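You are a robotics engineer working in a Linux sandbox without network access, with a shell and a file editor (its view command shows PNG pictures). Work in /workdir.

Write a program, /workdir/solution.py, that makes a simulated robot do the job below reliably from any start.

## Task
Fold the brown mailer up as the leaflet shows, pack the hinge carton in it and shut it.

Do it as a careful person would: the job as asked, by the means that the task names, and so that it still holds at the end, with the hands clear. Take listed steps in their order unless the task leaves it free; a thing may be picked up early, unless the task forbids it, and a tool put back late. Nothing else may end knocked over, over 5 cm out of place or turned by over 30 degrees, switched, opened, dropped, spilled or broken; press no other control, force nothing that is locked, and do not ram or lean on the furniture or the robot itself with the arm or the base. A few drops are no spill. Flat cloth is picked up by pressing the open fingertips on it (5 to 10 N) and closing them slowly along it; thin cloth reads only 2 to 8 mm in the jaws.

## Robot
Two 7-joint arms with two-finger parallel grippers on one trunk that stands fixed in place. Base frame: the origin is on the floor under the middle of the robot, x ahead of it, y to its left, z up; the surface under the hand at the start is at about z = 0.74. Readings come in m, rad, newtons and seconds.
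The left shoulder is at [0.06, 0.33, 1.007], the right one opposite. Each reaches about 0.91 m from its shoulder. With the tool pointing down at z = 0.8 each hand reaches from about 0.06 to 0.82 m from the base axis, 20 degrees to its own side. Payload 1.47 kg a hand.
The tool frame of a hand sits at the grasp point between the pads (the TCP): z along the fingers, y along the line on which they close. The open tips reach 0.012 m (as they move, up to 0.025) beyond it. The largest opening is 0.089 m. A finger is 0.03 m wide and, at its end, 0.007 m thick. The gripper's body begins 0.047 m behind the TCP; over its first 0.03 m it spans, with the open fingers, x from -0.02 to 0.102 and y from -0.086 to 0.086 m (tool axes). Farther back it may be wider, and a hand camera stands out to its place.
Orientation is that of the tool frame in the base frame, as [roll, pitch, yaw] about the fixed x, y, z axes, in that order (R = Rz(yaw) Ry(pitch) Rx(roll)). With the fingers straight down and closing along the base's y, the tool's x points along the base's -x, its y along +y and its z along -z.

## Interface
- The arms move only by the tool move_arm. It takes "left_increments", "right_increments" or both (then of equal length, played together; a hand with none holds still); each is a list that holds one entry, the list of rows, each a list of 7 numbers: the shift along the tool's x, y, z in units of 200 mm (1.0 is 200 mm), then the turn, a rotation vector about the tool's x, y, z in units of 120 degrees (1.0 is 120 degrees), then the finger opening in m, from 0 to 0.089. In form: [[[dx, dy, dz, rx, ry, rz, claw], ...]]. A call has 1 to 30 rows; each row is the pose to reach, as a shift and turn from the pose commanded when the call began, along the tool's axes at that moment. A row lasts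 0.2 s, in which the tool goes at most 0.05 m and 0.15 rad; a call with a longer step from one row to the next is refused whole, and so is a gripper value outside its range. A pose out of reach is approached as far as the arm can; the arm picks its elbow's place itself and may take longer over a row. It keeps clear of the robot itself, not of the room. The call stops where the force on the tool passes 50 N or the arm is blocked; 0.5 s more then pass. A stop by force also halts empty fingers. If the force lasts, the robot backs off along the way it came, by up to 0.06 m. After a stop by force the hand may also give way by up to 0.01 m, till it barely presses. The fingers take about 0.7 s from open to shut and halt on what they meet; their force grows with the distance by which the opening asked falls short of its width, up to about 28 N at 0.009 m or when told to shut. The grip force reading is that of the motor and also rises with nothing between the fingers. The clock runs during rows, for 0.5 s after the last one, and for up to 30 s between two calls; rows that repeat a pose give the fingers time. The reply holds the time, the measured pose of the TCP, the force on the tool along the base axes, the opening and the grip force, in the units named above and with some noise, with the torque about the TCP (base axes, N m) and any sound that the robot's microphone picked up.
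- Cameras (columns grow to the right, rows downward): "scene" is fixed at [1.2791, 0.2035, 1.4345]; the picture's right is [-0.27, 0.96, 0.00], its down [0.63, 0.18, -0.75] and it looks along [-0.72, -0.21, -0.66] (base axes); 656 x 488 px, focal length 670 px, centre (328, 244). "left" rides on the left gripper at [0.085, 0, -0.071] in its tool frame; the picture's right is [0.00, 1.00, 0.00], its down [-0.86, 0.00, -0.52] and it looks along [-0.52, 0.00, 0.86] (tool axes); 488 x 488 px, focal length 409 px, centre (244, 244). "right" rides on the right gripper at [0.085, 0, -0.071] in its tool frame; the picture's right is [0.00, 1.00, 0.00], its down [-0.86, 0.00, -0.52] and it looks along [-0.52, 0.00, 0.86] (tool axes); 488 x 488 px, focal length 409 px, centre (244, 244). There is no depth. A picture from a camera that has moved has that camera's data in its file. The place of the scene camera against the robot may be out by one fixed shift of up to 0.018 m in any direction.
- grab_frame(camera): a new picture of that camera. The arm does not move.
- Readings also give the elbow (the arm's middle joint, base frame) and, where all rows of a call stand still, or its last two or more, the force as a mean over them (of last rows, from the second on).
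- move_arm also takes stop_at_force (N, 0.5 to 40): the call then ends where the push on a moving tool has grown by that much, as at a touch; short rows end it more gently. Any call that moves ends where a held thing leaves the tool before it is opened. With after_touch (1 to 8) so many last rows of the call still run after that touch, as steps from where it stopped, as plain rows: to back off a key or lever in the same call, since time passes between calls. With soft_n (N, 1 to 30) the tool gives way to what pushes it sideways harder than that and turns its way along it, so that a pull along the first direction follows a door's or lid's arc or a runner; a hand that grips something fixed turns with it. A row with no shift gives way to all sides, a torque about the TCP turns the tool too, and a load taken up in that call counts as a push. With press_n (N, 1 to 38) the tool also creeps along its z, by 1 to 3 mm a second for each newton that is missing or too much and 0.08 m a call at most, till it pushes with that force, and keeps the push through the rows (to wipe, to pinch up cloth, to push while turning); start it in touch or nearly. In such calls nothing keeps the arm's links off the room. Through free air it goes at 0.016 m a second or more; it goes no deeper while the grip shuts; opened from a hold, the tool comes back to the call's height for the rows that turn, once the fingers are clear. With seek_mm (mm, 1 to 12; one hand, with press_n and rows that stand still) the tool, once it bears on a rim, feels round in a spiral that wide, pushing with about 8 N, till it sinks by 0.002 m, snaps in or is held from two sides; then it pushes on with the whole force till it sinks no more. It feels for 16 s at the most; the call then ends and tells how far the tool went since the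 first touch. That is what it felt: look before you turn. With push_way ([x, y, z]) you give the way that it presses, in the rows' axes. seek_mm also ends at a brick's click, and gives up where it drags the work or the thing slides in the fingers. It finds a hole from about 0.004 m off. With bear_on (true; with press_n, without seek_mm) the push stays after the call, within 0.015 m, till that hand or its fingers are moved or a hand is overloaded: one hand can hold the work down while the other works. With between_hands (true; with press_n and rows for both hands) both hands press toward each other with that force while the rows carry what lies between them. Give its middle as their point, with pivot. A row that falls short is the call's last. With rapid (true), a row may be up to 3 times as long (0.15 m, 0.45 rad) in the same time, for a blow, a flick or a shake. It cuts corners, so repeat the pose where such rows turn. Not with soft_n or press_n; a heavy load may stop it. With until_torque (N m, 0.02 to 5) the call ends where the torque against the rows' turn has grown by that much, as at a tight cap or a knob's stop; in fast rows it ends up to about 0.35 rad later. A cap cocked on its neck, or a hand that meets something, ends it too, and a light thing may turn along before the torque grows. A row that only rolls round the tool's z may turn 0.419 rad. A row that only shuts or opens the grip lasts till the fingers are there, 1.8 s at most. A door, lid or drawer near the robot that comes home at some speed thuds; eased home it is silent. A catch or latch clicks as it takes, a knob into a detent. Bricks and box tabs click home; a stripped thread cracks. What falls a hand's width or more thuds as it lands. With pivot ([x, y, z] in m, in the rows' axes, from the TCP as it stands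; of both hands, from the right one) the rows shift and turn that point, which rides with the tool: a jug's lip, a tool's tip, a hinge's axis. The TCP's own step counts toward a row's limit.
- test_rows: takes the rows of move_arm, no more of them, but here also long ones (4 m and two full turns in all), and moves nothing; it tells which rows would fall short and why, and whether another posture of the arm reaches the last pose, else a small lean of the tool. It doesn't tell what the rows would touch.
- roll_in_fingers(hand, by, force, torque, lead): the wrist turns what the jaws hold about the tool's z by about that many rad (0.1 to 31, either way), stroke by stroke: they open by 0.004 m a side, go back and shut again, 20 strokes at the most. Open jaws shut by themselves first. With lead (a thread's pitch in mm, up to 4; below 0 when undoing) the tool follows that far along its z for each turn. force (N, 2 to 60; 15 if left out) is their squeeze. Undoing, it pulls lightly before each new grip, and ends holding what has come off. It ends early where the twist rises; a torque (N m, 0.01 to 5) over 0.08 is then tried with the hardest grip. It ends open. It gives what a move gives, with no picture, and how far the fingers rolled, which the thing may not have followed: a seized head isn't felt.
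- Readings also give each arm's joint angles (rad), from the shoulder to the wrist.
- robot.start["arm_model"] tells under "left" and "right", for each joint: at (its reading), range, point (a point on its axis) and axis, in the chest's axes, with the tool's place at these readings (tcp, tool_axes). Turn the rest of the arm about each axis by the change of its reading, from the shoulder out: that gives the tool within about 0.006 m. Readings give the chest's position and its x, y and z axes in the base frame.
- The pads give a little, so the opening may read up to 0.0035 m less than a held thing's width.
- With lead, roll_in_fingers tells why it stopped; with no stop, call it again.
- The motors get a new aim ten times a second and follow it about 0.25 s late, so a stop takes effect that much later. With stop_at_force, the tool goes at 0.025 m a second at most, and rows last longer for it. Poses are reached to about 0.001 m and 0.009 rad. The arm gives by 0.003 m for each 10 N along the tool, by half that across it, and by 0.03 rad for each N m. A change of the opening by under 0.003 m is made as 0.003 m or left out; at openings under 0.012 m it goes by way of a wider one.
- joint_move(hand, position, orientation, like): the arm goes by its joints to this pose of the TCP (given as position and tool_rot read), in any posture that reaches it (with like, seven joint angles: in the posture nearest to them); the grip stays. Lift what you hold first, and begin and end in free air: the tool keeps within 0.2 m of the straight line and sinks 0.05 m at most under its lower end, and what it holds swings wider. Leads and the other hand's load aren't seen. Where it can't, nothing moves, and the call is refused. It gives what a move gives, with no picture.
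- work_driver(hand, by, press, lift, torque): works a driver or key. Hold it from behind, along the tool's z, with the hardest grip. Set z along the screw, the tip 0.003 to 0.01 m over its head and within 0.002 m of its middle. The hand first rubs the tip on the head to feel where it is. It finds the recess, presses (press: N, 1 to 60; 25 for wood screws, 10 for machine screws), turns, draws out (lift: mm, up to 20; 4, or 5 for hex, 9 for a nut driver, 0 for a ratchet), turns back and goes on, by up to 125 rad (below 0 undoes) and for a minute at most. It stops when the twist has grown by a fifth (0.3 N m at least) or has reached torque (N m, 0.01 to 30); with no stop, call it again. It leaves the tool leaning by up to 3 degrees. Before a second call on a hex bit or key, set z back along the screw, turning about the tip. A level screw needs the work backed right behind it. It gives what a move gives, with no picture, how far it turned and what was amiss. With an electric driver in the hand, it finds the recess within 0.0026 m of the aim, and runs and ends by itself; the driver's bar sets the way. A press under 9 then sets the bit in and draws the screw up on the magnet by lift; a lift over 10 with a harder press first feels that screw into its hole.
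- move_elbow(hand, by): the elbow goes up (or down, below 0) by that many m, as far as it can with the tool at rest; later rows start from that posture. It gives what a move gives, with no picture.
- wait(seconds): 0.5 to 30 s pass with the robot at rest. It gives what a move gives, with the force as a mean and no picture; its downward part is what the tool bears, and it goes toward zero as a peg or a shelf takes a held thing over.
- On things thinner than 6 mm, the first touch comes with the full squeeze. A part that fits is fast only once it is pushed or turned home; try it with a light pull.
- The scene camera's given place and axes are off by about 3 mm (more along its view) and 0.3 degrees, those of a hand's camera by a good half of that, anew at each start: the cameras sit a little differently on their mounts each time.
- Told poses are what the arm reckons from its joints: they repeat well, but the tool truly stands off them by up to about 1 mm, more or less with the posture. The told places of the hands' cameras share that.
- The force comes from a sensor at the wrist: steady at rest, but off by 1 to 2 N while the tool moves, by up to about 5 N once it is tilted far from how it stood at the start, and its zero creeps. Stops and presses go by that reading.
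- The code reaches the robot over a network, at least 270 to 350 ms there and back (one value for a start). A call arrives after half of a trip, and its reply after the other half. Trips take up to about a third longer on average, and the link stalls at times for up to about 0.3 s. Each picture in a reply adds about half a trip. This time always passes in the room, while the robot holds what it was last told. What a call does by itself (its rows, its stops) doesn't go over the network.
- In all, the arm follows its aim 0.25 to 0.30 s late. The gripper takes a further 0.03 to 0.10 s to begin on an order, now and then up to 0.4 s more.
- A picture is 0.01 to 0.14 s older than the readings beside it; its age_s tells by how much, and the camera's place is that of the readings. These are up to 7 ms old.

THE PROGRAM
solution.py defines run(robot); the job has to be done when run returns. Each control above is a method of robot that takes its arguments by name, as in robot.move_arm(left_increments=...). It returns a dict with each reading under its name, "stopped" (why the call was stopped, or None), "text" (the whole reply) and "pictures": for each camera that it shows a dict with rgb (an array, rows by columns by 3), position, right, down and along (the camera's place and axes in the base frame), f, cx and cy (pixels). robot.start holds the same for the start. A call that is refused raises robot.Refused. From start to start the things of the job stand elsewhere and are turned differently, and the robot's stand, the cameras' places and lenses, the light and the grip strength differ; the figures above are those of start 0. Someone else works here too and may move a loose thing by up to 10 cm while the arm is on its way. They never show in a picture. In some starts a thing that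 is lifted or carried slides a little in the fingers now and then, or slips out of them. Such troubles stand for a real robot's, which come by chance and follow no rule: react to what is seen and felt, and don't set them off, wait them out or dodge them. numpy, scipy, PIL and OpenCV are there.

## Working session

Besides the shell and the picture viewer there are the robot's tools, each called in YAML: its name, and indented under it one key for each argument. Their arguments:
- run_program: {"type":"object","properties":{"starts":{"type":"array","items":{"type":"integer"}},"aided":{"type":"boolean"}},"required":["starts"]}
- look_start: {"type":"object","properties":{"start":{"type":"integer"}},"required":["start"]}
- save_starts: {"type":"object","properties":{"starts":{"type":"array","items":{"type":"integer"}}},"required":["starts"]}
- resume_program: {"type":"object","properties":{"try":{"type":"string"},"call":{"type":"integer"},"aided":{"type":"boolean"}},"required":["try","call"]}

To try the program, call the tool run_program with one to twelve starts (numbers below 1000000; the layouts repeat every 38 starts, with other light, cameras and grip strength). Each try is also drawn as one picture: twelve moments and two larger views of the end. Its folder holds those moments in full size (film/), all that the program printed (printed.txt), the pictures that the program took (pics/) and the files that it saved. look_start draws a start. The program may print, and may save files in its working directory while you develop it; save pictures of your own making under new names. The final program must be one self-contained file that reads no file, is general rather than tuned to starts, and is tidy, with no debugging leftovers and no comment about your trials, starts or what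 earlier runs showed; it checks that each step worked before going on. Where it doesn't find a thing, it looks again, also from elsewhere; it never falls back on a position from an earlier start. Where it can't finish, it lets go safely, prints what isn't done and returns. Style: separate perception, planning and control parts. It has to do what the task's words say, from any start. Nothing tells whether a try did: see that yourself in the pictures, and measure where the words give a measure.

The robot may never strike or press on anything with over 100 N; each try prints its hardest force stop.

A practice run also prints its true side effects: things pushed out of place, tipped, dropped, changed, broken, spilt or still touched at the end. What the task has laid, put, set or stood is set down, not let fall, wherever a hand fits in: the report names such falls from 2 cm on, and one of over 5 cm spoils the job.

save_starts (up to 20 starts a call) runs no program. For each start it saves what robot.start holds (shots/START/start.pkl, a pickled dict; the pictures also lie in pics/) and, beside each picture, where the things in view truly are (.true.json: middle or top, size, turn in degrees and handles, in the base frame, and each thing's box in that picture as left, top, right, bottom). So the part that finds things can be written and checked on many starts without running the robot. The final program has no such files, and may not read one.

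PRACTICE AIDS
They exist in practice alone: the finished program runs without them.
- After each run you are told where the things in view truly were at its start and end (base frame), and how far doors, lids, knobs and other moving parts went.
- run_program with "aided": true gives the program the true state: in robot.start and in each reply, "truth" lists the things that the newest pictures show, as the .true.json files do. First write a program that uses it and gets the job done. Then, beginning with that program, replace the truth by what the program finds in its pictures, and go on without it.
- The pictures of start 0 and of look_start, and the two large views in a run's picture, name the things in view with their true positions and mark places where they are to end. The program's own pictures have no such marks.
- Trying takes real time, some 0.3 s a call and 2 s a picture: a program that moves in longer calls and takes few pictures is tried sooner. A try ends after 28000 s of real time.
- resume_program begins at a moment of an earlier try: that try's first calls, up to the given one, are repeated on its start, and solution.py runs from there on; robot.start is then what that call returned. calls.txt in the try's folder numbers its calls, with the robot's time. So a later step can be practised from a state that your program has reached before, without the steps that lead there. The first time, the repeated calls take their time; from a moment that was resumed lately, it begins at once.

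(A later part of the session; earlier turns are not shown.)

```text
truly, at the start (base frame, m): brown mailer middle [0.58, -0.028, 0.741], turned 149.0 degrees; hinge carton middle [0.835, -0.124, 0.753], turned 145.0 degrees; brown mailer inside top [0.578, -0.031, 0.743], turned 149.0 degrees; brown mailer tuck flap middle [0.465, -0.22, 0.741], turned to -0.0 degrees (shut 90.0, open 0.0); brown mailer right lid wing middle [0.42, -0.111, 0.741], turned to 0.0 degrees (shut 90.0, open 0.0); brown mailer lid middle [0.502, -0.159, 0.741], turned to -0.0 degrees (shut 90.0, open 0.0); brown mailer right inner wall middle [0.434, 0.06, 0.741], turned to 0.0 degrees (shut 90.0, open 0.0); mailer leaflet middle [0.54, -0.399, 0.873], turned -180.0 degrees; brown mailer right front ear middle [0.527, 0.092, 0.741], turned to -0.0 degrees (shut 90.0, open 0.0); brown mailer right wall top middle [0.458, 0.045, 0.741], turned to -0.0 degrees (shut 90.0, open 0.0); brown mailer right outer wall middle [0.482, 0.031, 0.741], turned to -0.0 degrees (shut 90.0, open 0.0); brown mailer back wall middle [0.541, -0.094, 0.741], turned to -0.0 degrees (shut 90.0, open 0.0); brown mailer right back ear middle [0.45, -0.038, 0.741], turned to 0.0 degrees (shut 90.0, open 0.0); brown mailer left lid wing middle [0.584, -0.208, 0.741], turned to 0.0 degrees (shut 90.0, open 0.0); brown mailer left back ear middle [0.634, -0.148, 0.741], turned to 0.0 degrees (shut 90.0, open 0.0); brown mailer front wall middle [0.62, 0.038, 0.741], turned to 0.0 degrees (shut 90.0, open 0.0)
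truly, at the end (base frame, m): mailer leaflet middle [0.54, -0.399, 0.873], turned -180.0 degrees; brown mailer left wall top middle [0.485, -0.097, 0.793], turned to 89.7 degrees (shut 90.0, open 0.0); brown mailer right wall top middle [0.485, 0.074, 0.793], turned to 89.0 degrees (shut 90.0, open 0.0)
truly, parts that move: brown mailer tuck flap turns from 90 (shut) to 0 (open) degrees: -0 at the start, -0 to 116.4 on the way, 88.6 at the end; brown mailer right lid wing turns from 90 (shut) to 0 (open) degrees: 0 at the start, -8.3 to 172 on the way, 95.4 at the end; brown mailer lid turns from 90 (shut) to 0 (open) degrees: -0 at the start, -1.4 to 90.9 on the way, 90.9 at the end; brown mailer right inner wall turns from 90 (shut) to 0 (open) degrees: 0 at the start, 0 to 108.7 on the way, 90.1 at the end; brown mailer right front ear turns from 90 (shut) to 0 (open) degrees: -0 at the start, -0.7 to 172 on the way, 89.4 at the end; brown mailer right wall top turns from 90 (shut) to 0 (open) degrees: -0 at the start, -0 to 99.3 on the way, 89 at the end; brown mailer right outer wall turns from 90 (shut) to 0 (open) degrees: -0 at the start, -0.1 to 90.5 on the way, 89.4 at the end; brown mailer back wall turns from 90 (shut) to 0 (open) degrees: -0 at the start, -0 to 122.5 on the way, 91.3 at the end
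DONE (483.8 -11.6 -89.8) front=90 back=87 lid=93 tuck=89 fe+=88 be+=89 w+=95 o+=91 t+=91 i+=88 fe-=88 be-=88 w-=94 o-=89 t-=91 i-=88 []

start 76: the program ran to its end; ended at 832 s after 396 calls; force stops 0; side effects: none; picture: runs/050_start76/film.png
truly, at the start (base frame, m): brown mailer middle [0.587, 0.049, 0.741], turned 176.0 degrees; hinge carton middle [0.891, -0.143, 0.753], turned -122.0 degrees; brown mailer inside top [0.587, 0.045, 0.743], turned 176.0 degrees; mailer leaflet middle [0.55, -0.304, 0.873], turned 180.0 degrees; brown mailer right lid wing middle [0.48, -0.097, 0.741], turned to 0.0 degrees (shut 90.0, open 0.0); brown mailer tuck flap middle [0.57, -0.175, 0.741], turned to -0.0 degrees (shut 90.0, open 0.0); brown mailer lid middle [0.575, -0.103, 0.741], turned to -0.0 degrees (shut 90.0, open 0.0); brown mailer right back ear middle [0.475, -0.018, 0.741], turned to 0.0 degrees (shut 90.0, open 0.0); brown mailer right front ear middle [0.486, 0.132, 0.741], turned to -0.0 degrees (shut 90.0, open 0.0); brown mailer right inner wall middle [0.417, 0.062, 0.741], turned to 0.0 degrees (shut 90.0, open 0.0); brown mailer right wall top middle [0.445, 0.06, 0.741], turned to -0.0 degrees (shut 90.0, open 0.0); brown mailer right outer wall middle [0.474, 0.058, 0.741], turned to -0.0 degrees (shut 90.0, open 0.0); brown mailer back wall middle [0.581, -0.028, 0.741], turned to -0.0 degrees (shut 90.0, open 0.0); brown mailer front wall middle [0.593, 0.125, 0.741], turned to 0.0 degrees (shut 90.0, open 0.0); brown mailer left lid wing middle [0.67, -0.112, 0.741], turned to 0.0 degrees (shut 90.0, open 0.0); brown mailer left back ear middle [0.688, -0.035, 0.741], turned to 0.0 degrees (shut 90.0, open 0.0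)
truly, at the end (base frame, m): mailer leaflet middle [0.55, -0.304, 0.873], turned 180.0 degrees; brown mailer right wall top middle [0.482, 0.175, 0.793], turned to 88.3 degrees (shut 90.0, open 0.0); brown mailer right outer wall middle [0.482, 0.179, 0.767], turned to 89.4 degrees (shut 90.0, open 0.0); brown mailer right lid wing middle [0.482, 0.165, 0.773], turned to 95.0 degrees (shut 90.0, open 0.0); brown mailer lid middle [0.484, 0.09, 0.791], turned to 90.5 degrees (shut 90.0, open 0.0)
truly, parts that move: brown mailer right lid wing turns from 90 (shut) to 0 (open) degrees: 0 at the start, -7.8 to 172 on the way, 95 at the end; brown mailer tuck flap turns from 90 (shut) to 0 (open) degrees: -0 at the start, -0 to 110.9 on the way, 89 at the end; brown mailer lid turns from 90 (shut) to 0 (open) degrees: -0 at the start, -1.7 to 90.5 on the way, 90.5 at the end; brown mailer right back ear turns from 90 (shut) to 0 (open) degrees: 0 at the start, -1.2 to 166.4 on the way, 89.4 at the end; brown mailer right front ear turns from 90 (shut) to 0 (open) degrees: -0 at the start, -0.6 to 171.1 on the way, 89.4 at the end; brown mailer right inner wall turns from 90 (shut) to 0 (open) degrees: 0 at the start, 0 to 108.7 on the way, 90.9 at the end; brown mailer right wall top turns from 90 (shut) to 0 (open) degrees: -0 at the start, -0.1 to 99.6 on the way, 88.3 at the end; brown mailer right outer wall turns from 90 (shut) to 0 (open) degrees: -0 at the start, -0 to 90.5 on the way, 89.4 at the end
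DONE (482.4 90.0 -88.4) front=90 back=88 lid=93 tuck=89 fe+=88 be+=89 w+=98 o+=90 t+=91 i+=88 fe-=88 be-=88 w-=94 o-=89 t-=91 i-=88 []

start 77: the program ran to its end; ended at 761 s after 371 calls; force stops 0; side effects: none; picture: runs/050_start77/film.png
truly, at the start (base frame, m): brown mailer middle [0.656, 0.236, 0.741], turned 156.0 degrees; hinge carton middle [0.809, 0.033, 0.753], turned 6.0 degrees; brown mailer inside top [0.654, 0.233, 0.743], turned 156.0 degrees; mailer leaflet middle [0.6, -0.154, 0.873], turned 180.0 degrees; brown mailer tuck flap middle [0.565, 0.031, 0.741], turned to -0.0 degrees (shut 90.0, open 0.0); brown mailer right inner wall middle [0.5, 0.306, 0.741], turned to 0.0 degrees (shut 90.0, open 0.0); brown mailer right wall top middle [0.525, 0.294, 0.741], turned to -0.0 degrees (shut 90.0, open 0.0); brown mailer right outer wall middle [0.552, 0.283, 0.741], turned to -0.0 degrees (shut 90.0, open 0.0); brown mailer right front ear middle [0.589, 0.349, 0.741], turned to -0.0 degrees (shut 90.0, open 0.0); brown mailer right back ear middle [0.527, 0.211, 0.741], turned to 0.0 degrees (shut 90.0, open 0.0); brown mailer right lid wing middle [0.507, 0.135, 0.741], turned to 0.0 degrees (shut 90.0, open 0.0); brown mailer lid middle [0.594, 0.097, 0.741], turned to -0.0 degrees (shut 90.0, open 0.0); brown mailer left lid wing middle [0.681, 0.058, 0.741], turned to 0.0 degrees (shut 90.0, open 0.0); brown mailer front wall middle [0.687, 0.306, 0.741], turned to 0.0 degrees (shut 90.0, open 0.0); brown mailer back wall middle [0.625, 0.166, 0.741], turned to -0.0 degrees (shut 90.0, open 0.0); brown mailer left back ear middle [0.723, 0.124, 0.741], turned to 0.0 degrees (shut 90.0, open 0.0)
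truly, at the end (base frame, m): brown mailer right wall top middle [0.484, 0.32, 0.793], turned to 89.2 degrees (shut 90.0, open 0.0); brown mailer right lid wing middle [0.484, 0.311, 0.772], turned to 92.5 degrees (shut 90.0, open 0.0); brown mailer right outer wall middle [0.484, 0.323, 0.767], turned to 89.4 degrees (shut 90.0, open 0.0); brown mailer lid middle [0.486, 0.235, 0.79], turned to 91.2 degrees (shut 90.0, open 0.0); brown mailer back wall middle [0.435, 0.233, 0.767], turned to 91.4 degrees (shut 90.0, open 0.0); brown mailer tuck flap middle [0.535, 0.236, 0.766], turned to 88.3 degrees (shut 90.0, open 0.0); brown mailer front wall middle [0.538, 0.236, 0.767], turned to 89.1 degrees (shut 90.0, open 0.0); brown mailer left wall top middle [0.488, 0.149, 0.793], turned to 88.1 degrees (shut 90.0, open 0.0); brown mailer left inner wall middle [0.488, 0.153, 0.768], turned to 91.1 degrees (shut 90.0, open 0.0); mailer leaflet middle [0.6, -0.154, 0.873], turned 180.0 degrees; brown mailer left outer wall middle [0.488, 0.146, 0.767], turned to 89.4 degrees (shut 90.0, open 0.0); small white tile middle [0.425, -0.61, 0.746], turned 0.0 degrees; square brown tile middle [0.51, -0.585, 0.746], turned 0.0 degrees
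truly, parts that move: brown mailer tuck flap turns from 90 (shut) to 0 (open) degrees: -0 at the start, -0 to 113.8 on the way, 88.3 at the end; brown mailer right inner wall turns from 90 (shut) to 0 (open) degrees: 0 at the start, 0 to 109.1 on the way, 90 at the end; brown mailer right wall top turns from 90 (shut) to 0 (open) degrees: -0 at the start, -0 to 99 on the way, 89.2 at the end; brown mailer right outer wall turns from 90 (shut) to 0 (open) degrees: -0 at the start, -0 to 90.5 on the way, 89.4 at the end; brown mailer right front ear turns from 90 (shut) to 0 (open) degrees: -0 at the start, -0.7 to 170.9 on the way, 89.4 at the end; brown mailer right back ear turns from 90 (shut) to 0 (open) degrees: 0 at the start, -1.3 to 167.2 on the way, 89.4 at the end; brown mailer right lid wing turns from 90 (shut) to 0 (open) degrees: 0 at the start, -8.6 to 172 on the way, 92.5 at the end; brown mailer lid turns from 90 (shut) to 0 (open) degrees: -0 at the start, -1.5 to 91.2 on the way, 91.2 at the end
DONE (485.1 234.4 -88.2) front=90 back=88 lid=93 tuck=89 fe+=88 be+=89 w+=93 o+=88 t+=91 i+=88 fe-=88 be-=88 w-=94 o-=89 t-=91 i-=88 []

start 78: the program ran to its end; ended at 809 s after 379 calls; force stops 0; side effects: none; picture: runs/050_start78/film.png
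truly, at the start (base frame, m): brown mailer middle [0.612, 0.033, 0.741], turned 174.0 degrees; hinge carton middle [0.872, -0.114, 0.753], turned -47.0 degrees; brown mailer inside top [0.612, 0.029, 0.743], turned 174.0 degrees; brown mailer right front ear middle [0.513, 0.119, 0.741], turned to -0.0 degrees (shut 90.0, open 0.0); mailer leaflet middle [0.6, -0.354, 0.873], turned 180.0 degrees; brown mailer right inner wall middle [0.442, 0.05, 0.741], turned to 0.0 degrees (shut 90.0, open 0.0); brown mailer right lid wing middle [0.502, -0.11, 0.741], turned to 0.0 degrees (shut 90.0, open 0.0); brown mailer right wall top middle [0.47, 0.047, 0.741], turned to -0.0 degrees (shut 90.0, open 0.0); brown mailer right outer wall middle [0.499, 0.044, 0.741], turned to -0.0 degrees (shut 90.0, open 0.0); brown mailer tuck flap middle [0.589, -0.19, 0.741], turned to -0.0 degrees (shut 90.0, open 0.0); brown mailer right back ear middle [0.498, -0.031, 0.741], turned to 0.0 degrees (shut 90.0, open 0.0); brown mailer lid middle [0.597, -0.119, 0.741], turned to -0.0 degrees (shut 90.0, open 0.0); brown mailer front wall middle [0.62, 0.109, 0.741], turned to 0.0 degrees (shut 90.0, open 0.0); brown mailer back wall middle [0.604, -0.044, 0.741], turned to -0.0 degrees (shut 90.0, open 0.0); brown mailer left lid wing middle [0.691, -0.129, 0.741], turned to 0.0 degrees (shut 90.0, open 0.0); brown mailer left front ear middle [0.726, 0.098, 0.741], turned to -0.0 degrees (shut 90.0, open 0.0)
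truly, at the end (base frame, m): mailer leaflet middle [0.6, -0.354, 0.873], turned 180.0 degrees; brown mailer right wall top middle [0.491, 0.12, 0.793], turned to 85.3 degrees (shut 90.0, open 0.0); brown mailer right outer wall middle [0.491, 0.124, 0.767], turned to 89.5 degrees (shut 90.0, open 0.0); brown mailer right inner wall middle [0.491, 0.117, 0.768], turned to 93.8 degrees (shut 90.0, open 0.0); brown mailer right lid wing middle [0.491, 0.11, 0.773], turned to 96.7 degrees (shut 90.0, open 0.0)
truly, parts that move: brown mailer right front ear turns from 90 (shut) to 0 (open) degrees: -0 at the start, -0.9 to 171.5 on the way, 89.4 at the end; brown mailer right inner wall turns from 90 (shut) to 0 (open) degrees: 0 at the start, 0 to 109.4 on the way, 93.8 at the end; brown mailer right lid wing turns from 90 (shut) to 0 (open) degrees: 0 at the start, -7.5 to 172 on the way, 96.7 at the end; brown mailer right wall top turns from 90 (shut) to 0 (open) degrees: -0 at the start, -0 to 89.2 on the way, 85.3 at the end; brown mailer right outer wall turns from 90 (shut) to 0 (open) degrees: -0 at the start, -0.1 to 90.2 on the way, 89.5 at the end; brown mailer tuck flap turns from 90 (shut) to 0 (open) degrees: -0 at the start, -0 to 128.1 on the way, 89.2 at the end; brown mailer right back ear turns from 90 (shut) to 0 (open) degrees: 0 at the start, -1.1 to 166.9 on the way, 89.4 at the end; brown mailer lid turns from 90 (shut) to 0 (open) degrees: -0 at the start, -2.1 to 90.3 on the way, 90.3 at the end
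DONE (490.0 34.8 -89.7) front=90 back=87 lid=93 tuck=89 fe+=88 be+=90 w+=96 o+=90 t+=91 i+=88 fe-=88 be-=89 w-=94 o-=89 t-=91 i-=88 []

start 79: the program ran to its end; ended at 772 s after 378 calls; force stops 0; side effects: none; picture: runs/050_start79/film.png
truly, at the start (base frame, m): brown mailer middle [0.59, -0.043, 0.741], turned 170.0 degrees; hinge carton middle [0.761, -0.188, 0.753], turned 154.0 degrees; brown mailer inside top [0.59, -0.047, 0.743], turned 170.0 degrees; mailer leaflet middle [0.543, -0.396, 0.873], turned 179.0 degrees; brown mailer tuck flap middle [0.552, -0.264, 0.741], turned to -0.0 degrees (shut 90.0, open 0.0); brown mailer right front ear middle [0.498, 0.05, 0.741], turned to -0.0 degrees (shut 90.0, open 0.0); brown mailer right lid wing middle [0.47, -0.178, 0.741], turned to 0.0 degrees (shut 90.0, open 0.0); brown mailer lid middle [0.564, -0.194, 0.741], turned to -0.0 degrees (shut 90.0, open 0.0); brown mailer right inner wall middle [0.422, -0.014, 0.741], turned to 0.0 degrees (shut 90.0, open 0.0); brown mailer right wall top middle [0.449, -0.019, 0.741], turned to -0.0 degrees (shut 90.0, open 0.0); brown mailer right outer wall middle [0.478, -0.024, 0.741], turned to -0.0 degrees (shut 90.0, open 0.0); brown mailer front wall middle [0.603, 0.032, 0.741], turned to 0.0 degrees (shut 90.0, open 0.0); brown mailer back wall middle [0.577, -0.119, 0.741], turned to -0.0 degrees (shut 90.0, open 0.0); brown mailer left lid wing middle [0.658, -0.211, 0.741], turned to 0.0 degrees (shut 90.0, open 0.0); brown mailer right back ear middle [0.472, -0.099, 0.741], turned to 0.0 degrees (shut 90.0, open 0.0); brown mailer left back ear middle [0.683, -0.136, 0.741], turned to 0.0 degrees (shut 90.0, open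 0.0)
truly, at the end (base frame, m): mailer leaflet middle [0.543, -0.396, 0.873], turned 179.0 degrees; brown mailer left wall top middle [0.486, -0.098, 0.792], turned to 90.6 degrees (shut 90.0, open 0.0); brown mailer left outer wall middle [0.486, -0.102, 0.767], turned to 89.4 degrees (shut 90.0, open 0.0); brown mailer right wall top middle [0.485, 0.072, 0.793], turned to 89.9 degrees (shut 90.0, open 0.0)
truly, parts that move: brown mailer tuck flap turns from 90 (shut) to 0 (open) degrees: -0 at the start, -0.3 to 111 on the way, 89.2 at the end; brown mailer right front ear turns from 90 (shut) to 0 (open) degrees: -0 at the start, -0.7 to 172 on the way, 89.4 at the end; brown mailer right lid wing turns from 90 (shut) to 0 (open) degrees: 0 at the start, -7.5 to 172 on the way, 94.7 at the end; brown mailer lid turns from 90 (shut) to 0 (open) degrees: -0 at the start, -1.4 to 90.3 on the way, 90.3 at the end; brown mailer right inner wall turns from 90 (shut) to 0 (open) degrees: 0 at the start, 0 to 102 on the way, 89.3 at the end; brown mailer right wall top turns from 90 (shut) to 0 (open) degrees: -0 at the start, -0 to 99.6 on the way, 89.9 at the end; brown mailer right outer wall turns from 90 (shut) to 0 (open) degrees: -0 at the start, -0.1 to 90.5 on the way, 89.4 at the end; brown mailer front wall turns from 90 (shut) to 0 (open) degrees: 0 at the start, 0 to 131.4 on the way, 89.1 at the end
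DONE (485.2 -13.5 -89.9) front=90 back=88 lid=93 tuck=89 fe+=88 be+=90 w+=95 o+=90 t+=91 i+=88 fe-=88 be-=88 w-=94 o-=90 t-=91 i-=88 []

start 80: the program ran to its end; ended at 758 s after 368 calls; force stops 0; side effects: none; picture: runs/050_start80/film.png
truly, at the start (base frame, m): brown mailer middle [0.533, 0.128, 0.741], turned 178.0 degrees; hinge carton middle [0.812, 0.08, 0.753], turned 30.0 degrees; brown mailer inside top [0.533, 0.124, 0.743], turned 178.0 degrees; brown mailer right lid wing middle [0.432, -0.022, 0.741], turned to 0.0 degrees (shut 90.0, open 0.0); brown mailer tuck flap middle [0.524, -0.096, 0.741], turned to -0.0 degrees (shut 90.0, open 0.0); mailer leaflet middle [0.619, -0.233, 0.873], turned -176.0 degrees; brown mailer lid middle [0.527, -0.025, 0.741], turned to -0.0 degrees (shut 90.0, open 0.0); brown mailer right back ear middle [0.423, 0.057, 0.741], turned to 0.0 degrees (shut 90.0, open 0.0); brown mailer back wall middle [0.53, 0.051, 0.741], turned to -0.0 degrees (shut 90.0, open 0.0); brown mailer left lid wing middle [0.622, -0.029, 0.741], turned to 0.0 degrees (shut 90.0, open 0.0); brown mailer right front ear middle [0.429, 0.208, 0.741], turned to -0.0 degrees (shut 90.0, open 0.0); brown mailer right inner wall middle [0.363, 0.135, 0.741], turned to 0.0 degrees (shut 90.0, open 0.0); brown mailer right outer wall middle [0.419, 0.132, 0.741], turned to -0.0 degrees (shut 90.0, open 0.0); brown mailer right wall top middle [0.391, 0.134, 0.741], turned to -0.0 degrees (shut 90.0, open 0.0); brown mailer left back ear middle [0.637, 0.048, 0.741], turned to 0.0 degrees (shut 90.0, open 0.0); brown mailer front wall middle [0.536, 0.204, 0.741], turned to 0.0 degrees (shut 90.0, open 0.0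)
truly, at the end (base frame, m): brown mailer right wall top middle [0.482, 0.22, 0.792], turned to 91.2 degrees (shut 90.0, open 0.0); brown mailer right outer wall middle [0.482, 0.223, 0.767], turned to 89.4 degrees (shut 90.0, open 0.0); brown mailer right lid wing middle [0.482, 0.21, 0.772], turned to 94.1 degrees (shut 90.0, open 0.0); mailer leaflet middle [0.619, -0.233, 0.873], turned -176.0 degrees; brown mailer lid middle [0.485, 0.135, 0.79], turned to 91.3 degrees (shut 90.0, open 0.0); brown mailer back wall middle [0.434, 0.133, 0.767], turned to 91.3 degrees (shut 90.0, open 0.0); brown mailer tuck flap middle [0.534, 0.136, 0.766], turned to 88.2 degrees (shut 90.0, open 0.0); brown mailer front wall middle [0.537, 0.136, 0.767], turned to 89.1 degrees (shut 90.0, open 0.0)
truly, parts that move: brown mailer right lid wing turns from 90 (shut) to 0 (open) degrees: 0 at the start, -8.7 to 172 on the way, 94.1 at the end; brown mailer tuck flap turns from 90 (shut) to 0 (open) degrees: -0 at the start, -0 to 113.6 on the way, 88.2 at the end; brown mailer lid turns from 90 (shut) to 0 (open) degrees: -0 at the start, -1.9 to 91.3 on the way, 91.3 at the end; brown mailer right back ear turns from 90 (shut) to 0 (open) degrees: 0 at the start, -1.2 to 170.8 on the way, 89.4 at the end; brown mailer back wall turns from 90 (shut) to 0 (open) degrees: -0 at the start, -0 to 121.9 on the way, 91.3 at the end; brown mailer left lid wing turns from 90 (shut) to 0 (open) degrees: 0 at the start, 0 to 172 on the way, 95.8 at the end; brown mailer right front ear turns from 90 (shut) to 0 (open) degrees: -0 at the start, -0.8 to 170.9 on the way, 89.4 at the end; brown mailer right inner wall turns from 90 (shut) to 0 (open) degrees: 0 at the start, 0 to 99.4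 on the way, 88 at the end
DONE (484.7 133.0 -88.1) front=90 back=88 lid=93 tuck=89 fe+=88 be+=89 w+=98 o+=90 t+=91 i+=88 fe-=88 be-=88 w-=94 o-=89 t-=91 i-=88 []
```

```bash
cd /workdir && cat dev/lg.py; python dev/lg.py 050 8 | cut -c1-220 | head -120; echo; tail -n 60 runs/050_start72/log.txt | cut -c1-260
```

```text
"""short account of runs: repeated steps, troubles, poor looks"""
import sys,re,glob
for f in sorted(glob.glob('/workdir/runs/%s*/log.txt'%sys.argv[1])):
    out=[]; step=''; worst=0
    for l in open(f):
        l=l.strip()
        if l.startswith('--'): step=l.split()[1]
        m=re.match(r'see\d+ t=\d+ err (\S+) (\S+) (\S+) (\d+)/(\S+)/(\S+) (.*)',l); bad=False
        if m:
            bad=max(abs(float(m[1])),abs(float(m[2])))>2.6 or abs(float(m[3]))>1 or float(m[5])<.66 or re.search(r'TILT ([2-9]|1\d)',l) is not None
            bad|=any(abs(int(a)-int(b))>7 for n,a,b in re.findall(r'(\S+)=(-?\d+)\((-?\d+)\)',l) if n[:2] not in('t+','t-','i+','i-'))
        if bad or 'NONE' in l or ('None' in l and 'tNone' not in l) or l.startswith('Trouble') or 'STOP' in l and 'left the tool' not in l and 'changed by as much' not in l or 'ELBOW' in l or 'thud' in l or 'short' in l: out.append('[%s] %s'%(step,l[:130]))
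    print(f.split('/')[-2],'clicks',open(f).read().count('click')); print('\n'.join('   '+o for o in out[:int(sys.argv[2]) if len(sys.argv)>2 else 12]))
050_start105 clicks 2

050_start67 clicks 2

050_start71 clicks 2
   [1] ELBOW off 166 room 272 left [  6.   2.  -1.  24.  -0.   1. -10.] [ 13.   8. -12.  19. -19.  -8.  10.]
   [1] 148 l[-33.7  52.1  38.5] F[-0.7  0.1  1.1] g3.2 STOP stopped in row 6 (left hand): the force on the tool passed its limit at 50 N 
   [1] Trouble with the back wall's crease: stopped in row 6 (left hand): the force on the tool passed its limit at 50 N (the readings ar
   [1] see9 NONE 444/0.11/1.6
   [1] see10 NONE 984/0.23/1.8
   [1] see11 t=182 err 0.6 -0.8 0.3 2946/0.74/0.8 front=77(71) back=12(17) lid=4(0) (479 33 -90) TILT 2
   [1] see12 t=194 err 1.2 -0.9 0.2 1311/0.78/1.1  (479 33 -90) TILT 2
   [1] see13 NONE 1214/0.54/1.0
050_start72 clicks 0
   [1] see7 t=130 err -2.7 0.4 0.4 2146/0.87/0.9  (481 241 -60) TILT 1
050_start73 clicks 2
   [1] ELBOW off 106 room 273 left [ 11.   6. -10.  20. -21.  -6.  10.] [  9.   2.  -4.  25.   4.   1. -15.]
050_start74 clicks 2

050_start75 clicks 2
   [9] see19 t=400 err 0.2 -0.3 -0.3 1577/0.87/0.9 front=90(90) back=87(88) be-=88(97) (480 -12 -90)
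050_start76 clicks 2
   [1] ELBOW off 99 room 274 left [ 11.   6. -10.  20. -21.  -6.  10.] [ 10.   2.  -5.  25.   5.   1. -16.]
050_start77 clicks 2

050_start78 clicks 2

050_start79 clicks 2

050_start80 clicks 2


   270 r[215.7  25.6   1.4] F[ 3.3 -4.5 10. ] g0.0 box [1.6 0.7] -0 t0 
   271 r[209.8  25.    3.1] F[-0.1 -0.2 -0.1] g0.0 box [1.6 0.7] -0 t0 
   273 r[203.   24.9   1.3] F[0.5 0.5 1. ] g0.0 box [1.6 0.7] -0 t0 
   274 r[201.1  25.5   1.2] F[ 3.6 -0.1  1.4] g0.0 box [-0.4  0.7] -0 t0 
   275 r[200.6  25.4   1.2] F[4.3 0.4 1.1] g0.0 box [-1.4  0.7] -0 t0 
   276 r[199.9  25.1   1.3] F[4.9 0.4 1.3] g0.0 box [-1.4  0.7] -0 t0 
   283 r[137.1  24.7  79.7] F[-0.1 -0.1 -0.5] g0.0 box [0.6 0.7] -0 t0 back=50 t+=9 i+=-2
   286 r[82.8 25.  88.8] F[ 0.1  0.1 -0.4] g0.0 box [0.6 0.7] -0 t0 
   288 r[210.8  24.6 127.9] F[ 0.2 -0.2 -0.4] g0.0 box [0.6 0.7] -0 t0 
   290 r[216.8  24.9 138. ] F[-0.2 -0.2 -0.4] g87.7 box [0.6 0.8] -0 t0 
  see13 t=294 err -1.8 -1.3 0.4 1730/0.82/0.9 o+=0(0) t+=8(9) (480 239 -90) 
   299 r[179.  -60.3 258.2] F[-0.3  0.1 -0.3] g0.0 box [1.8 0.7] -0 t0 back=52
   304 r[215.3  25.9   1.2] F[ 2.1 -2.5  9.3] g0.0 box [1.8 0.7] -0 t0 
   306 r[209.9  24.7   2.4] F[-0.2  0.   0.1] g0.0 box [1.8 0.7] -0 t0 
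   307 r[207.   25.9   1.3] F[ 5.1 -1.6  2.7] g0.0 box [-1.2  1.7] -0 t0 
   308 r[205.1  26.4   1.1] F[ 8.9 -0.8  4.1] g0.0 box [-3.2  1.7] -0 t0 
   310 r[205.   26.5   1.1] F[ 7.1 -1.4  3.8] g0.0 box [-3.2  1.7] -0 t0 
   311 r[205.1  26.4   1.1] F[5.1 0.3 2.5] g0.0 box [-3.2  1.7] -0 t0 
   318 r[145.2  24.9  80. ] F[ 0.   0.3 -0.6] g0.0 box [1.8 0.7] -0 t0 
   320 r[90.4 25.2 88.9] F[ 0.   0.2 -0.9] g0.0 box [1.8 0.7] -0 t0 
   323 r[219.   25.1 128.3] F[-0.1  0.1 -0.5] g0.0 box [1.8 0.7] -0 t0 
   325 r[224.8  25.4 138. ] F[-0.   0.3 -0.9] g87.7 box [1.8 0.7] 0 t0 back=53
  see14 t=329 err -1.8 -1.2 0.5 1722/0.82/0.9 o+=0(0) t+=9(10) (480 239 -90) 
   334 r[178.3 -59.7 258.6] F[-0.4  0.1 -0.5] g0.0 box [1.8 0.7] 0 t0 
   339 r[214.9  25.4   1.1] F[ 1.9 -3.9  9.1] g0.0 box [1.8 0.7] 0 t0 
   341 r[210.   25.1   2.3] F[-0.   0.1 -0.5] g0.0 box [1.8 0.7] 0 t0 
   342 r[206.7  26.    1.3] F[ 4.7 -0.5  2.4] g0.0 box [-1.2  1.7] 0 t0 
   344 r[205.1  26.8   1.2] F[ 8.4 -0.9  3.7] g0.0 box [-2.2  1.7] 0 t0 
   345 r[205.1  26.8   1.2] F[ 8.2 -1.3  3.8] g0.0 box [-2.2  1.7] 0 t0 
   346 r[205.   26.8   1.2] F[6.2 0.5 2.3] g0.0 box [-3.2  1.7] 0 t0 
   353 r[144.6  24.6  79.5] F[-0.2 -0.  -0.8] g0.0 box [1.8 0.7] 0 t0 
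   356 r[90.1 25.  89.4] F[-0.3 -0.4 -0.5] g0.0 box [1.8 0.7] 0 t0 
   359 r[218.4  25.  128. ] F[-0.1 -0.2 -0.6] g0.0 box [1.8 0.7] 0 t0 
   360 r[224.7  24.8 138.2] F[-0.2  0.1 -0.7] g88.1 box [1.8 0.7] -0 t0 
  see15 t=364 err -1.7 -1.4 0.5 1715/0.82/0.9 o+=-0(0) t+=10(10) (480 239 -90) 
   369 r[178.2 -60.2 258.1] F[-0.3 -0.2 -0.4] g0.0 box [1.7 0.6] -0 t0 
   375 r[214.7  25.5   1.2] F[ 2.1 -4.4  9.4] g0.0 box [1.7 0.6] -0 t0 
   376 r[209.9  24.8   2.8] F[-0.7  0.  -0.5] g0.0 box [1.7 0.6] -0 t0 
   378 r[206.7  26.2   1.3] F[ 4.8 -1.   2.9] g0.0 box [-1.3  1.6] -0 t0 
   379 r[204.8  26.6   1.3] F[ 8.5 -1.4  4.1] g0.0 box [-2.3  1.6] -0 t0 
   380 r[204.8  26.7   1.3] F[ 7.2 -2.1  4.3] g0.0 box [-2.3  1.6] -0 t0 
   382 r[204.8  26.6   1.3] F[ 5.1 -0.2  2.7] g0.0 box [-2.3  1.6] -0 t0 
   388 r[144.6  25.   79.6] F[ 0.3 -0.  -1. ] g0.0 box [1.7 0.6] -0 t0 back=55
   391 r[90.5 25.5 89.1] F[-0.1 -0.2 -0.5] g0.0 box [1.7 0.6] -0 t0 
   394 r[218.   24.9 128. ] F[-0.1 -0.2 -0.7] g0.0 box [1.7 0.6] -0 t0 
   396 r[224.1  25.1 138. ] F[-0.  -0.1 -0.7] g87.7 box [1.7 0.5] -0 t0 
  see16 t=400 err -1.9 -1.3 0.5 1675/0.82/0.9 o+=0(0) t+=9(10) (480 239 -89) 
   405 r[178.5 -60.1 258.7] F[-0.5 -0.3 -0.4] g0.0 box [1.9 0.5] -0 t0 
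   410 r[214.9  24.9   1.3] F[ 2.2 -4.5  9.8] g0.0 box [1.9 0.5] -0 t0 
   412 r[210.4  25.4   3.2] F[-0.5 -0.5 -0.1] g0.0 box [1.9 0.5] -0 t0 
   413 r[206.7  25.9   1.2] F[ 5.4 -1.5  3. ] g0.0 box [-1.1  1.5] -0 t0 
   415 r[205.   26.9   1.4] F[ 8.5 -1.8  4.4] g0.0 box [-3.1  1.5] -0 t0 
   416 r[205.   26.8   1.4] F[ 7.  -1.9  3.8] g0.0 box [-3.1  1.5] -0 t0 
   417 r[205.   26.9   1.4] F[ 5.9 -0.2  2.9] g0.0 box [-3.1  1.5] -0 t0 
   424 r[144.5  25.   79.8] F[-0.  -0.4 -0.6] g0.0 box [1.9 0.5] -0 t0 
   426 r[90.7 24.9 88.9] F[-0.3 -0.3 -0.5] g0.0 box [1.9 0.5] -0 t0 
   429 r[218.5  24.6 128.1] F[-0.2 -0.4 -0.3] g0.0 box [1.9 0.5] -0 t0 
   431 r[224.6  25.3 138.7] F[-0.2 -0.4 -0.6] g88.1 box [1.9 0.7] 0 t0 
  see17 t=435 err -2.0 -1.5 0.5 1665/0.81/0.9 o+=0(0) t+=10(10) (479 239 -89) 
   440 l[-81.9  51.4 126.3] F[ 0.2 -0.8  0.2] g31.8/0N box [ 2.  -0.4] 1 t0 front=72
```

```bash
cd /workdir && sed -n 1,293p src/e_strokes.py
```

```text
# ----------------------------------------------------------------------------------------------
# Planning, first part: the strokes of the fingers, as stops in the mailer's frame.
# ----------------------------------------------------------------------------------------------

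JAW = 45.0
TIP_CORNERS = np.array([(sx * (8 + 7 * cos(t)), sy * PAD, 7 * sin(t) - 7)
                        for sx in (1, -1) for sy in (1, -1) for t in steps(0, 90, 15)]
                       + [(sx * 8.5, sy * 13, -8) for sx in (1, -1) for sy in (1, -1)])


def leaning(toward, lean):
    """The z axis of a tool whose top leans toward a level direction."""
    return -cos(lean) * Z - sin(lean) * unit(toward)


def drawn_back(one, distance, opening=None):
    return one[0] @ shift(-distance * Z), one[1] if opening is None else opening


def raised(one, height, opening=None):
    return shift(height * Z) @ one[0], one[1] if opening is None else opening


def edge_at(point, way, lean, x, opening, offset):
    """Jaws that close along `way` and lean toward it; `offset` from their middle, the tip is at `point`."""
    rotation = axes(leaning(way, lean), x)
    return stop(point, rotation[:, 2], x, opening, (0, np.sign(rotation[:, 1] @ way) * offset, 0))


def poke(point, normal, z, x):
    """Shut fingers that touch a face with this outward normal, their middle over `point`."""
    depth = -(TIP_CORNERS @ (axes(z, x).T @ normal)).min()
    return stop(point + depth * normal, z, x)


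def pin(point, toward, lean, x):
    """Shut fingers just over a spot of flat card on which they are to lean."""
    return poke(np.array([*point, CARD + 1.5]), Z, leaning(toward, lean), x)


def wall_grip(end, lean, flip=1, place=32.0):
    """Jaws shut on the front wall, near one end and leaning away from the other."""
    return stop(np.array([end * place, HALF_WIDTH, 18]), leaning(end * X, lean), flip * end * X, CARD)[0], 0.0


def wall_entry(mailer, grip, opening):
    """Open jaws come down over the front wall, which may lean outward."""
    aside = shift(30 * cos(mailer.angles['front']) * Y)
    return [(aside @ drawn_back(grip, distance)[0], opening) for distance in (120, 48, 0)]


def front_blade(place, flip, y, z, lean=0.0):
    return edge_at(np.array([place, y, z]), Y, lean, flip * X, 0.0, -PAD)


def front_pry(place, flip, root, give, low):
    """Lifts the edge of the front wall by friction, far enough that it stays off the table afterwards."""
    radius = WALL - give
    return ([front_blade(place, flip, root + radius * cos(angle), radius * sin(angle) + low)
             for angle in (*steps(0, 24, 2.5), *steps(29, 70, 5))]
            + [front_blade(place, flip, root + WALL * cos(angle) + gap, WALL * sin(angle))
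               for angle, gap in ((60, 3), (45, 8), (30, 16))])


def front_stroke(place, flip, sway, root=HALF_WIDTH):
    """Slips under the raised edge of the front wall and pushes the wall well past upright."""
    def blade(out, up, lean):
        frame, opening = front_blade(place, flip, root + out, up, lean)
        return turn(Y, sway, (place, 0, up)) @ frame, opening

    def under(angle):
        return blade(44 * cos(angle), CARD / 2 + 44 * sin(angle), np.interp(angle, [15, 45], [30, 45]))

    entry = [blade(out, up, 30) for out, up in ((64, 26), (60, 9), (54, 8.5), (51, 8.5), (48, 8.5), (45.5, 8.5))]
    angles = (*steps(10, 50, 5), *steps(57, 146, 7), 146, 146, *steps(132, 62, 14))
    return entry + [under(angle) for angle in angles] + [raised(under(62), 90)]


def floor_tilt(grip):
    """Swings the floor up about the back wall's crease by the grip on the front wall."""
    return [(turn(X, angle, (0, -HALF_WIDTH, CARD / 2)) @ turn(X, -0.29 * angle, (0, HALF_WIDTH, CARD / 2)) @ grip[0],
             grip[1]) for angle in steps(0, 76, 5)]


def back_hook(mailer, place, flip, angle, load=1.0, gap=0.0):
    """Open jaws over the end of the tuck, with the back wall at this angle."""
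    lid = mailer.angles['lid'] + load * np.interp(angle - mailer.angles['back'], [0, 45], [0, 8])
    panel = mailer.copy({'back': angle, 'lid': lid, 'tuck': 0.27 * lid}).panel('tuck')
    end = apply(panel, (place, TUCK_END, 0))
    point = end - (1.4 + gap) * Y - 20 * Z if panel[1, 1] > 0 else end + 20 * panel[:3, 1] + Y
    return edge_at(point, -Y, 7, flip * X, JAW, JAW / 2)


def back_stroke(mailer, place, flip):
    """Hooks the end of the tuck and draws the back wall, with the lid on it, well past upright."""
    begin = mailer.angles['back']
    entry = back_hook(mailer, place, flip, begin, gap=20)
    leave = back_hook(mailer, place, flip, 72, 0, 12)
    return ([raised(entry, 70), entry]
            + [back_hook(mailer, place, flip, angle) for angle in (*steps(begin, 140, 5), 140)]
            + [back_hook(mailer, place, flip, angle, 0) for angle in steps(134, 72, 8)]
            + [leave, raised(leave, 70)])


def ear_poke(mailer, wall, end, angle, gap=0.0):
    side = 1 if wall == 'front' else -1
    sway = np.interp(angle, [0, 20, 60, 90, 120, 157], [0, 14, 10, 2, -3, -6]) if wall == 'back' else 0
    panel = mailer.panel(wall, mailer.angles[wall] + sway)
    out, inward, up = end * X, panel[:3, 2], side * panel[:3, 1]
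    along, normal = cos(angle) * out + sin(angle) * inward, sin(angle) * out - cos(angle) * inward
    if wall == 'back':
        marks = [0, 60, 90, 120, 157]
        z = -unit(Z + np.interp(angle, marks, [0.72, 0.72, 0.68, 0.5, 0.3]) * out
                  + np.interp(angle, marks, [-0.1, 0.3, 0.45, 0.48, 0.5]) * Y)
    else:
        z = -unit(up + np.interp(angle, [100, 157], [0.45, 0.3]) * out)
    point = (apply(panel, (end * EAR_HINGE, side * HALF_WIDTH, CARD / 2)) + 23 * up
             + np.interp(angle, [0, 90, 146], [33, 31, 33]) * along + (CARD / 2 + gap) * normal)
    finger = poke(point, normal, z, out)
    lowest = apply(finger[0], TIP_CORNERS + finger_reach(0) * Z)[:, 2].min()
    return shift(max(0, 6 - lowest) / up[2] * up) @ finger[0], 0.0


def ear_stroke(mailer, wall, end, top=172):
    """Pushes an ear nearly flat against its wall, so that it springs back to square."""
    begin = max(0.0, mailer.angles[wall + ' ear', end] - 10)
    entry, leave = ear_poke(mailer, wall, end, begin, 8), ear_poke(mailer, wall, end, 75, 4)
    there = [ear_poke(mailer, wall, end, angle) for angle in (*steps(begin, top, 8), top)]
    back = [ear_poke(mailer, wall, end, angle) for angle in steps(145, 85, 15)]
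    return [drawn_back(entry, 110), entry] + there, back + [leave, drawn_back(leave, 110)]


def side_blade(end, place, out, up, lean=0.0):
    return edge_at(np.array([end * out, place, up]), end * X, lean, Y, 0.0, -PAD)


def side_under(end, angle, radius=94.0, root=HALF_LENGTH):
    return side_blade(end, 25, root + radius * cos(angle), radius * sin(angle),
                      np.interp(angle, [7, 22, 85, 98], [0, 36, 42, 35]))


def side_lift(end, root=HALF_LENGTH, give=3.0, low=0.0):
    """Lifts the edge of a side by friction, leans in under it and pushes the outer wall upright."""
    length = SIDE_END - HALF_LENGTH - give
    there = [raised(side_under(end, angle, np.interp(angle, [0, 7, 22, 30], [length, length - 0.6, 95, 94]), root),
                    low * cos(angle)) for angle in (*steps(0, 22, 1.25), *steps(25, 98, 4))]
    leave = side_under(end, 20, 122, root)
    return there, [side_under(end, angle, 94, root) for angle in steps(86, 22, 13)] + [leave, raised(leave, 90)]


def side_scoop(end):
    """Slips under a side that has been lifted before and pushes the outer wall upright again."""
    entry = side_under(end, 18, 122)
    return [raised(entry, 90), entry] + [side_under(end, angle) for angle in steps(18, 98, 6)]


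def side_roll(end, root=HALF_LENGTH):
    """Rolls the inner wall over with one finger, and ends with open jaws down on both sides of the double wall."""
    stroke, way = [], end * X
    course = ([(roll, 0) for roll in steps(24, 78, 6)] + [(78, share) for share in steps(0.3, 1, 0.14)]
              + [(roll, 1) for roll in steps(78, 135, 4)])
    for roll, share in course:
        top = min(roll - 12, 95)
        panel = Mailer(0, 0, 0, {('outer', end): 90, ('top', end): top, ('inner', end): roll - top}).panel(('inner', end))
        lean = np.interp(roll, [20, 78, 110, 135], [32, 0, 8, 0])
        point = apply(panel, (end * (INNER_HINGE + np.interp(roll, [20, 78, 100, 135], [38, 30, 32, 46])),
                              np.interp(roll, [20, 78], [25, 13]), 0))
        if roll < 90 + lean:
            point = point + PAD * (cos(lean) * way - sin(lean) * Z)
        opening = share * ((HALF_LENGTH + CARD / 2 - point @ way) / cos(lean) + np.interp(roll, [100, 135], [14, 2]))
        stroke.append(edge_at(point + (root - HALF_LENGTH) * way, way, lean, Y, opening, -opening / 2))
    return stroke + [side_vice(end, stroke[-1][1], up) for up in (14, 10, 6.5)]


def side_vice(end, opening, up=6.5):
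    return edge_at(np.array([end * (HALF_LENGTH + CARD / 2), 13, up]), end * X, 0, Y, opening, opening / 2)


def side_top(end, up):
    return stop(np.array([end * (HALF_LENGTH - 3.3), 10, up]), -Z, Y)


def notch_finger(end, angle, depth):
    """Shut fingers on the slanted edge of a back ear, with the back wall at this angle."""
    up, out = cos(angle) * -Y + sin(angle) * Z, sin(angle) * Y + cos(angle) * Z
    corner = (end * EAR_HINGE, -HALF_WIDTH, CARD / 2) + (48 - 0.53 * depth) * out + (41.5 - 0.85 * depth) * up
    return stop(corner, leaning(Y, 8), Y, 0.0, (-8, 0, -7))


def notch_stroke(mailer, end):
    """Draws the back wall upright by an ear, and ends in the notch between that ear and the front one."""
    begin = mailer.angles['back']
    above = notch_finger(end, begin, -8)
    return ([raised(above, 80), above] + [notch_finger(end, begin, depth) for depth in (-3, 0, 3)]
            + [notch_finger(end, angle, 6) for angle in steps(begin, 85, 3)])


def tuck_grip(mailer, end, angle, opening=0.0):
    """Jaws on the tuck from one side."""
    panel = mailer.panel('tuck', angle)
    return stop(apply(panel, (end * 46, TUCK_HINGE - 29, CARD / 2)), -end * X, -panel[:3, 1], CARD)[0], opening


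def tuck_stroke(mailer, end, top=112):
    """Comes at the tuck from the side, grips it, and rolls it about its crease."""
    begin = mailer.angles['tuck']
    around, leave = tuck_grip(mailer, end, begin, 50), tuck_grip(mailer, end, 52, 30)
    return ([drawn_back(around, 90), around] + [tuck_grip(mailer, end, begin, gap) for gap in (35, 20, 10, 0, 0)],
            [tuck_grip(mailer, end, angle) for angle in (*steps(begin, top, 7), top)],
            [tuck_grip(mailer, end, angle) for angle in steps(top, 52, 8)] + [leave] * 3 + [drawn_back(leave, 90)])


def wing_jaw(mailer, end, angle, rise, share=0.0, gap=0.0):
    """From the side, a finger on a wing; with a `share` of 1 the other finger is behind the lid."""
    panel = mailer.panel('lid')
    out, up, inward = end * X, -panel[:3, 1], panel[:3, 2]
    hinge = apply(panel, (end * WING_HINGE, LID_HINGE - 44, CARD / 2))
    point = (hinge + np.interp(angle, [0, 80, 172], [31, 30, 27]) * (cos(angle) * out + sin(angle) * inward)
             + (CARD / 2 + gap) * (sin(angle) * out - cos(angle) * inward) - PAD * (angle < 90) * inward)
    opening = share * ((point - hinge) @ inward + CARD / 2 + np.interp(angle, [100, 130], [10, 0]))
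    z = -cos(rise) * out - sin(rise) * up
    rotation = axes(z, up)
    corner = (8, np.sign(rotation[:, 1] @ inward) * opening / 2, -7) - 7 * rotation.T @ out
    return stop(point, z, up, opening, corner)


def wing_stroke(mailer, end, rise):
    """Pushes a wing round and pinches it nearly flat against the lid, so that it springs back to square."""
    begin = max(0.0, mailer.angles['wing', end] - 15)
    entry, leave = wing_jaw(mailer, end, begin, rise, 0, 10), wing_jaw(mailer, end, 75, rise, 1.15, 8)
    there = ([wing_jaw(mailer, end, angle, rise) for angle in steps(begin, 80, 8)]
             + [wing_jaw(mailer, end, 80, rise, share) for share in steps(0.2, 1, 0.2)]
             + [wing_jaw(mailer, end, angle, rise, 1) for angle in (*steps(89, 176, 8), 176)])
    back = [wing_jaw(mailer, end, angle, rise, 1.15) for angle in steps(160, 85, 12)]
    return [drawn_back(entry, 80), entry] + there, back + [leave, drawn_back(leave, 80)]


def carton_grip(carton, sign):
    """Jaws shut across a carton from above (base frame)."""
    return stop(carton.frame[:3, 3] + Z, -Z, sign * carton.frame[:3, 0], CARTON[1])[0], 0.0


def carton_touch(carton, place, facing, lean):
    """Shut fingers that point along the level `facing`, with a corner on the top of a carton (base frame)."""
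    return stop(apply(carton.frame, (place, 0, CARTON[2] / 2)), leaning(-facing, lean), facing, 0.0, (-15, 0, 0))


def packing(flip):
    """Takes the carton over the front wall and onto the floor, tipped forward to keep the gripper off the lid."""
    grip = stop((CARTON[2] / 2 + 1) * Z, -Z, flip * X, CARTON[1])[0]

    def held(y, z, tilt=15, opening=0.0):
        return shift((0, y, z)) @ turn(X, -tilt, (0, CARTON[1] / 2, 0)) @ grip, opening

    there = [held(135, 10, 0), held(120, 35, 8)] + [held(*spot) for spot in ((100, 65), (60, 65), (22, 64), (8, 49), (-3, 26), (-3, 16))]
    away = ([held(-3, CARD, 15, 59)] * 4 + [held(-3, 16, 15, 59), held(0, 31, 15, 59)] + [held(0, 31, 15, 20)] * 3
            + [held(*spot, 15, 20) for spot in ((12, 49), (30, 64), (70, 75), (90, 130))])
    return there, [held(-3, CARD - 1)], away


def backstop(end, gap):
    """Shut fingers behind the back wall, leaning back and toward one end."""
    return poke(np.array([0, -HALF_WIDTH - CARD / 2 - 2 - gap, 38]), -Y, -unit((0.68 * end, -0.42, 0.6)), -Y)


def lid_vee(lid, tuck, flip, slack=0.0):
    """Jaws astride the tuck's crease: one fingertip is on the tuck and the other on the lid, or `slack` off it."""
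    mailer = Mailer(0, 0, 0, {'back': 90, 'lid': lid, 'tuck': tuck})
    panel, lean = mailer.panel('lid'), np.interp(lid, [0, 66], [-24, 12])
    point = apply(mailer.panel('tuck'), (0, TUCK_HINGE - np.interp(lid, [0, 40, 66, 77], [29, 28, 23, 19]), 1.0))
    opening = (point - panel[:3, 3]) @ panel[:3, 2] / cos(lid - lean) + slack
    return edge_at(point, Y, lean, flip * X, opening, opening / 2)


def lid_finger(lid, flip):
    """Open jaws with one fingertip on the lid, and the other clear of the front wall."""
    point = apply(Mailer(0, 0, 0, {'back': 90, 'lid': lid}).panel('lid'), (0, TUCK_HINGE + 44, 0))
    opening = np.interp(lid, [77, 80], [48, 72])
    return edge_at(point, Y, np.interp(lid, [77, 83], [12, 0]), flip * X, opening, -opening / 2)


def lid_stroke(mailer, flip):
    """Bends the tuck, swings the lid down with the tuck behind the front wall, and presses the lid flush."""
    def bent(lid):
        return np.interp(lid, [0, 25, 52, 66, 77], [100, 104, 127, 127, 115])

    begin, tuck = np.clip(mailer.angles['lid'], 0, 48), min(mailer.angles['tuck'], 70) - 10
    entry = [lid_vee(begin, angle, flip, np.interp(angle, [tuck, 92, 100], [22, 9, 4]))
             for angle in steps(tuck, bent(begin), 9)]
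    return ([drawn_back(entry[0], 70)] + entry + [lid_vee(lid, bent(lid), flip, -1) for lid in steps(begin, 77, 3.5)],
            [lid_finger(lid, flip) for lid in (*steps(78, 83, 1), *steps(85, 93, 2))])
```

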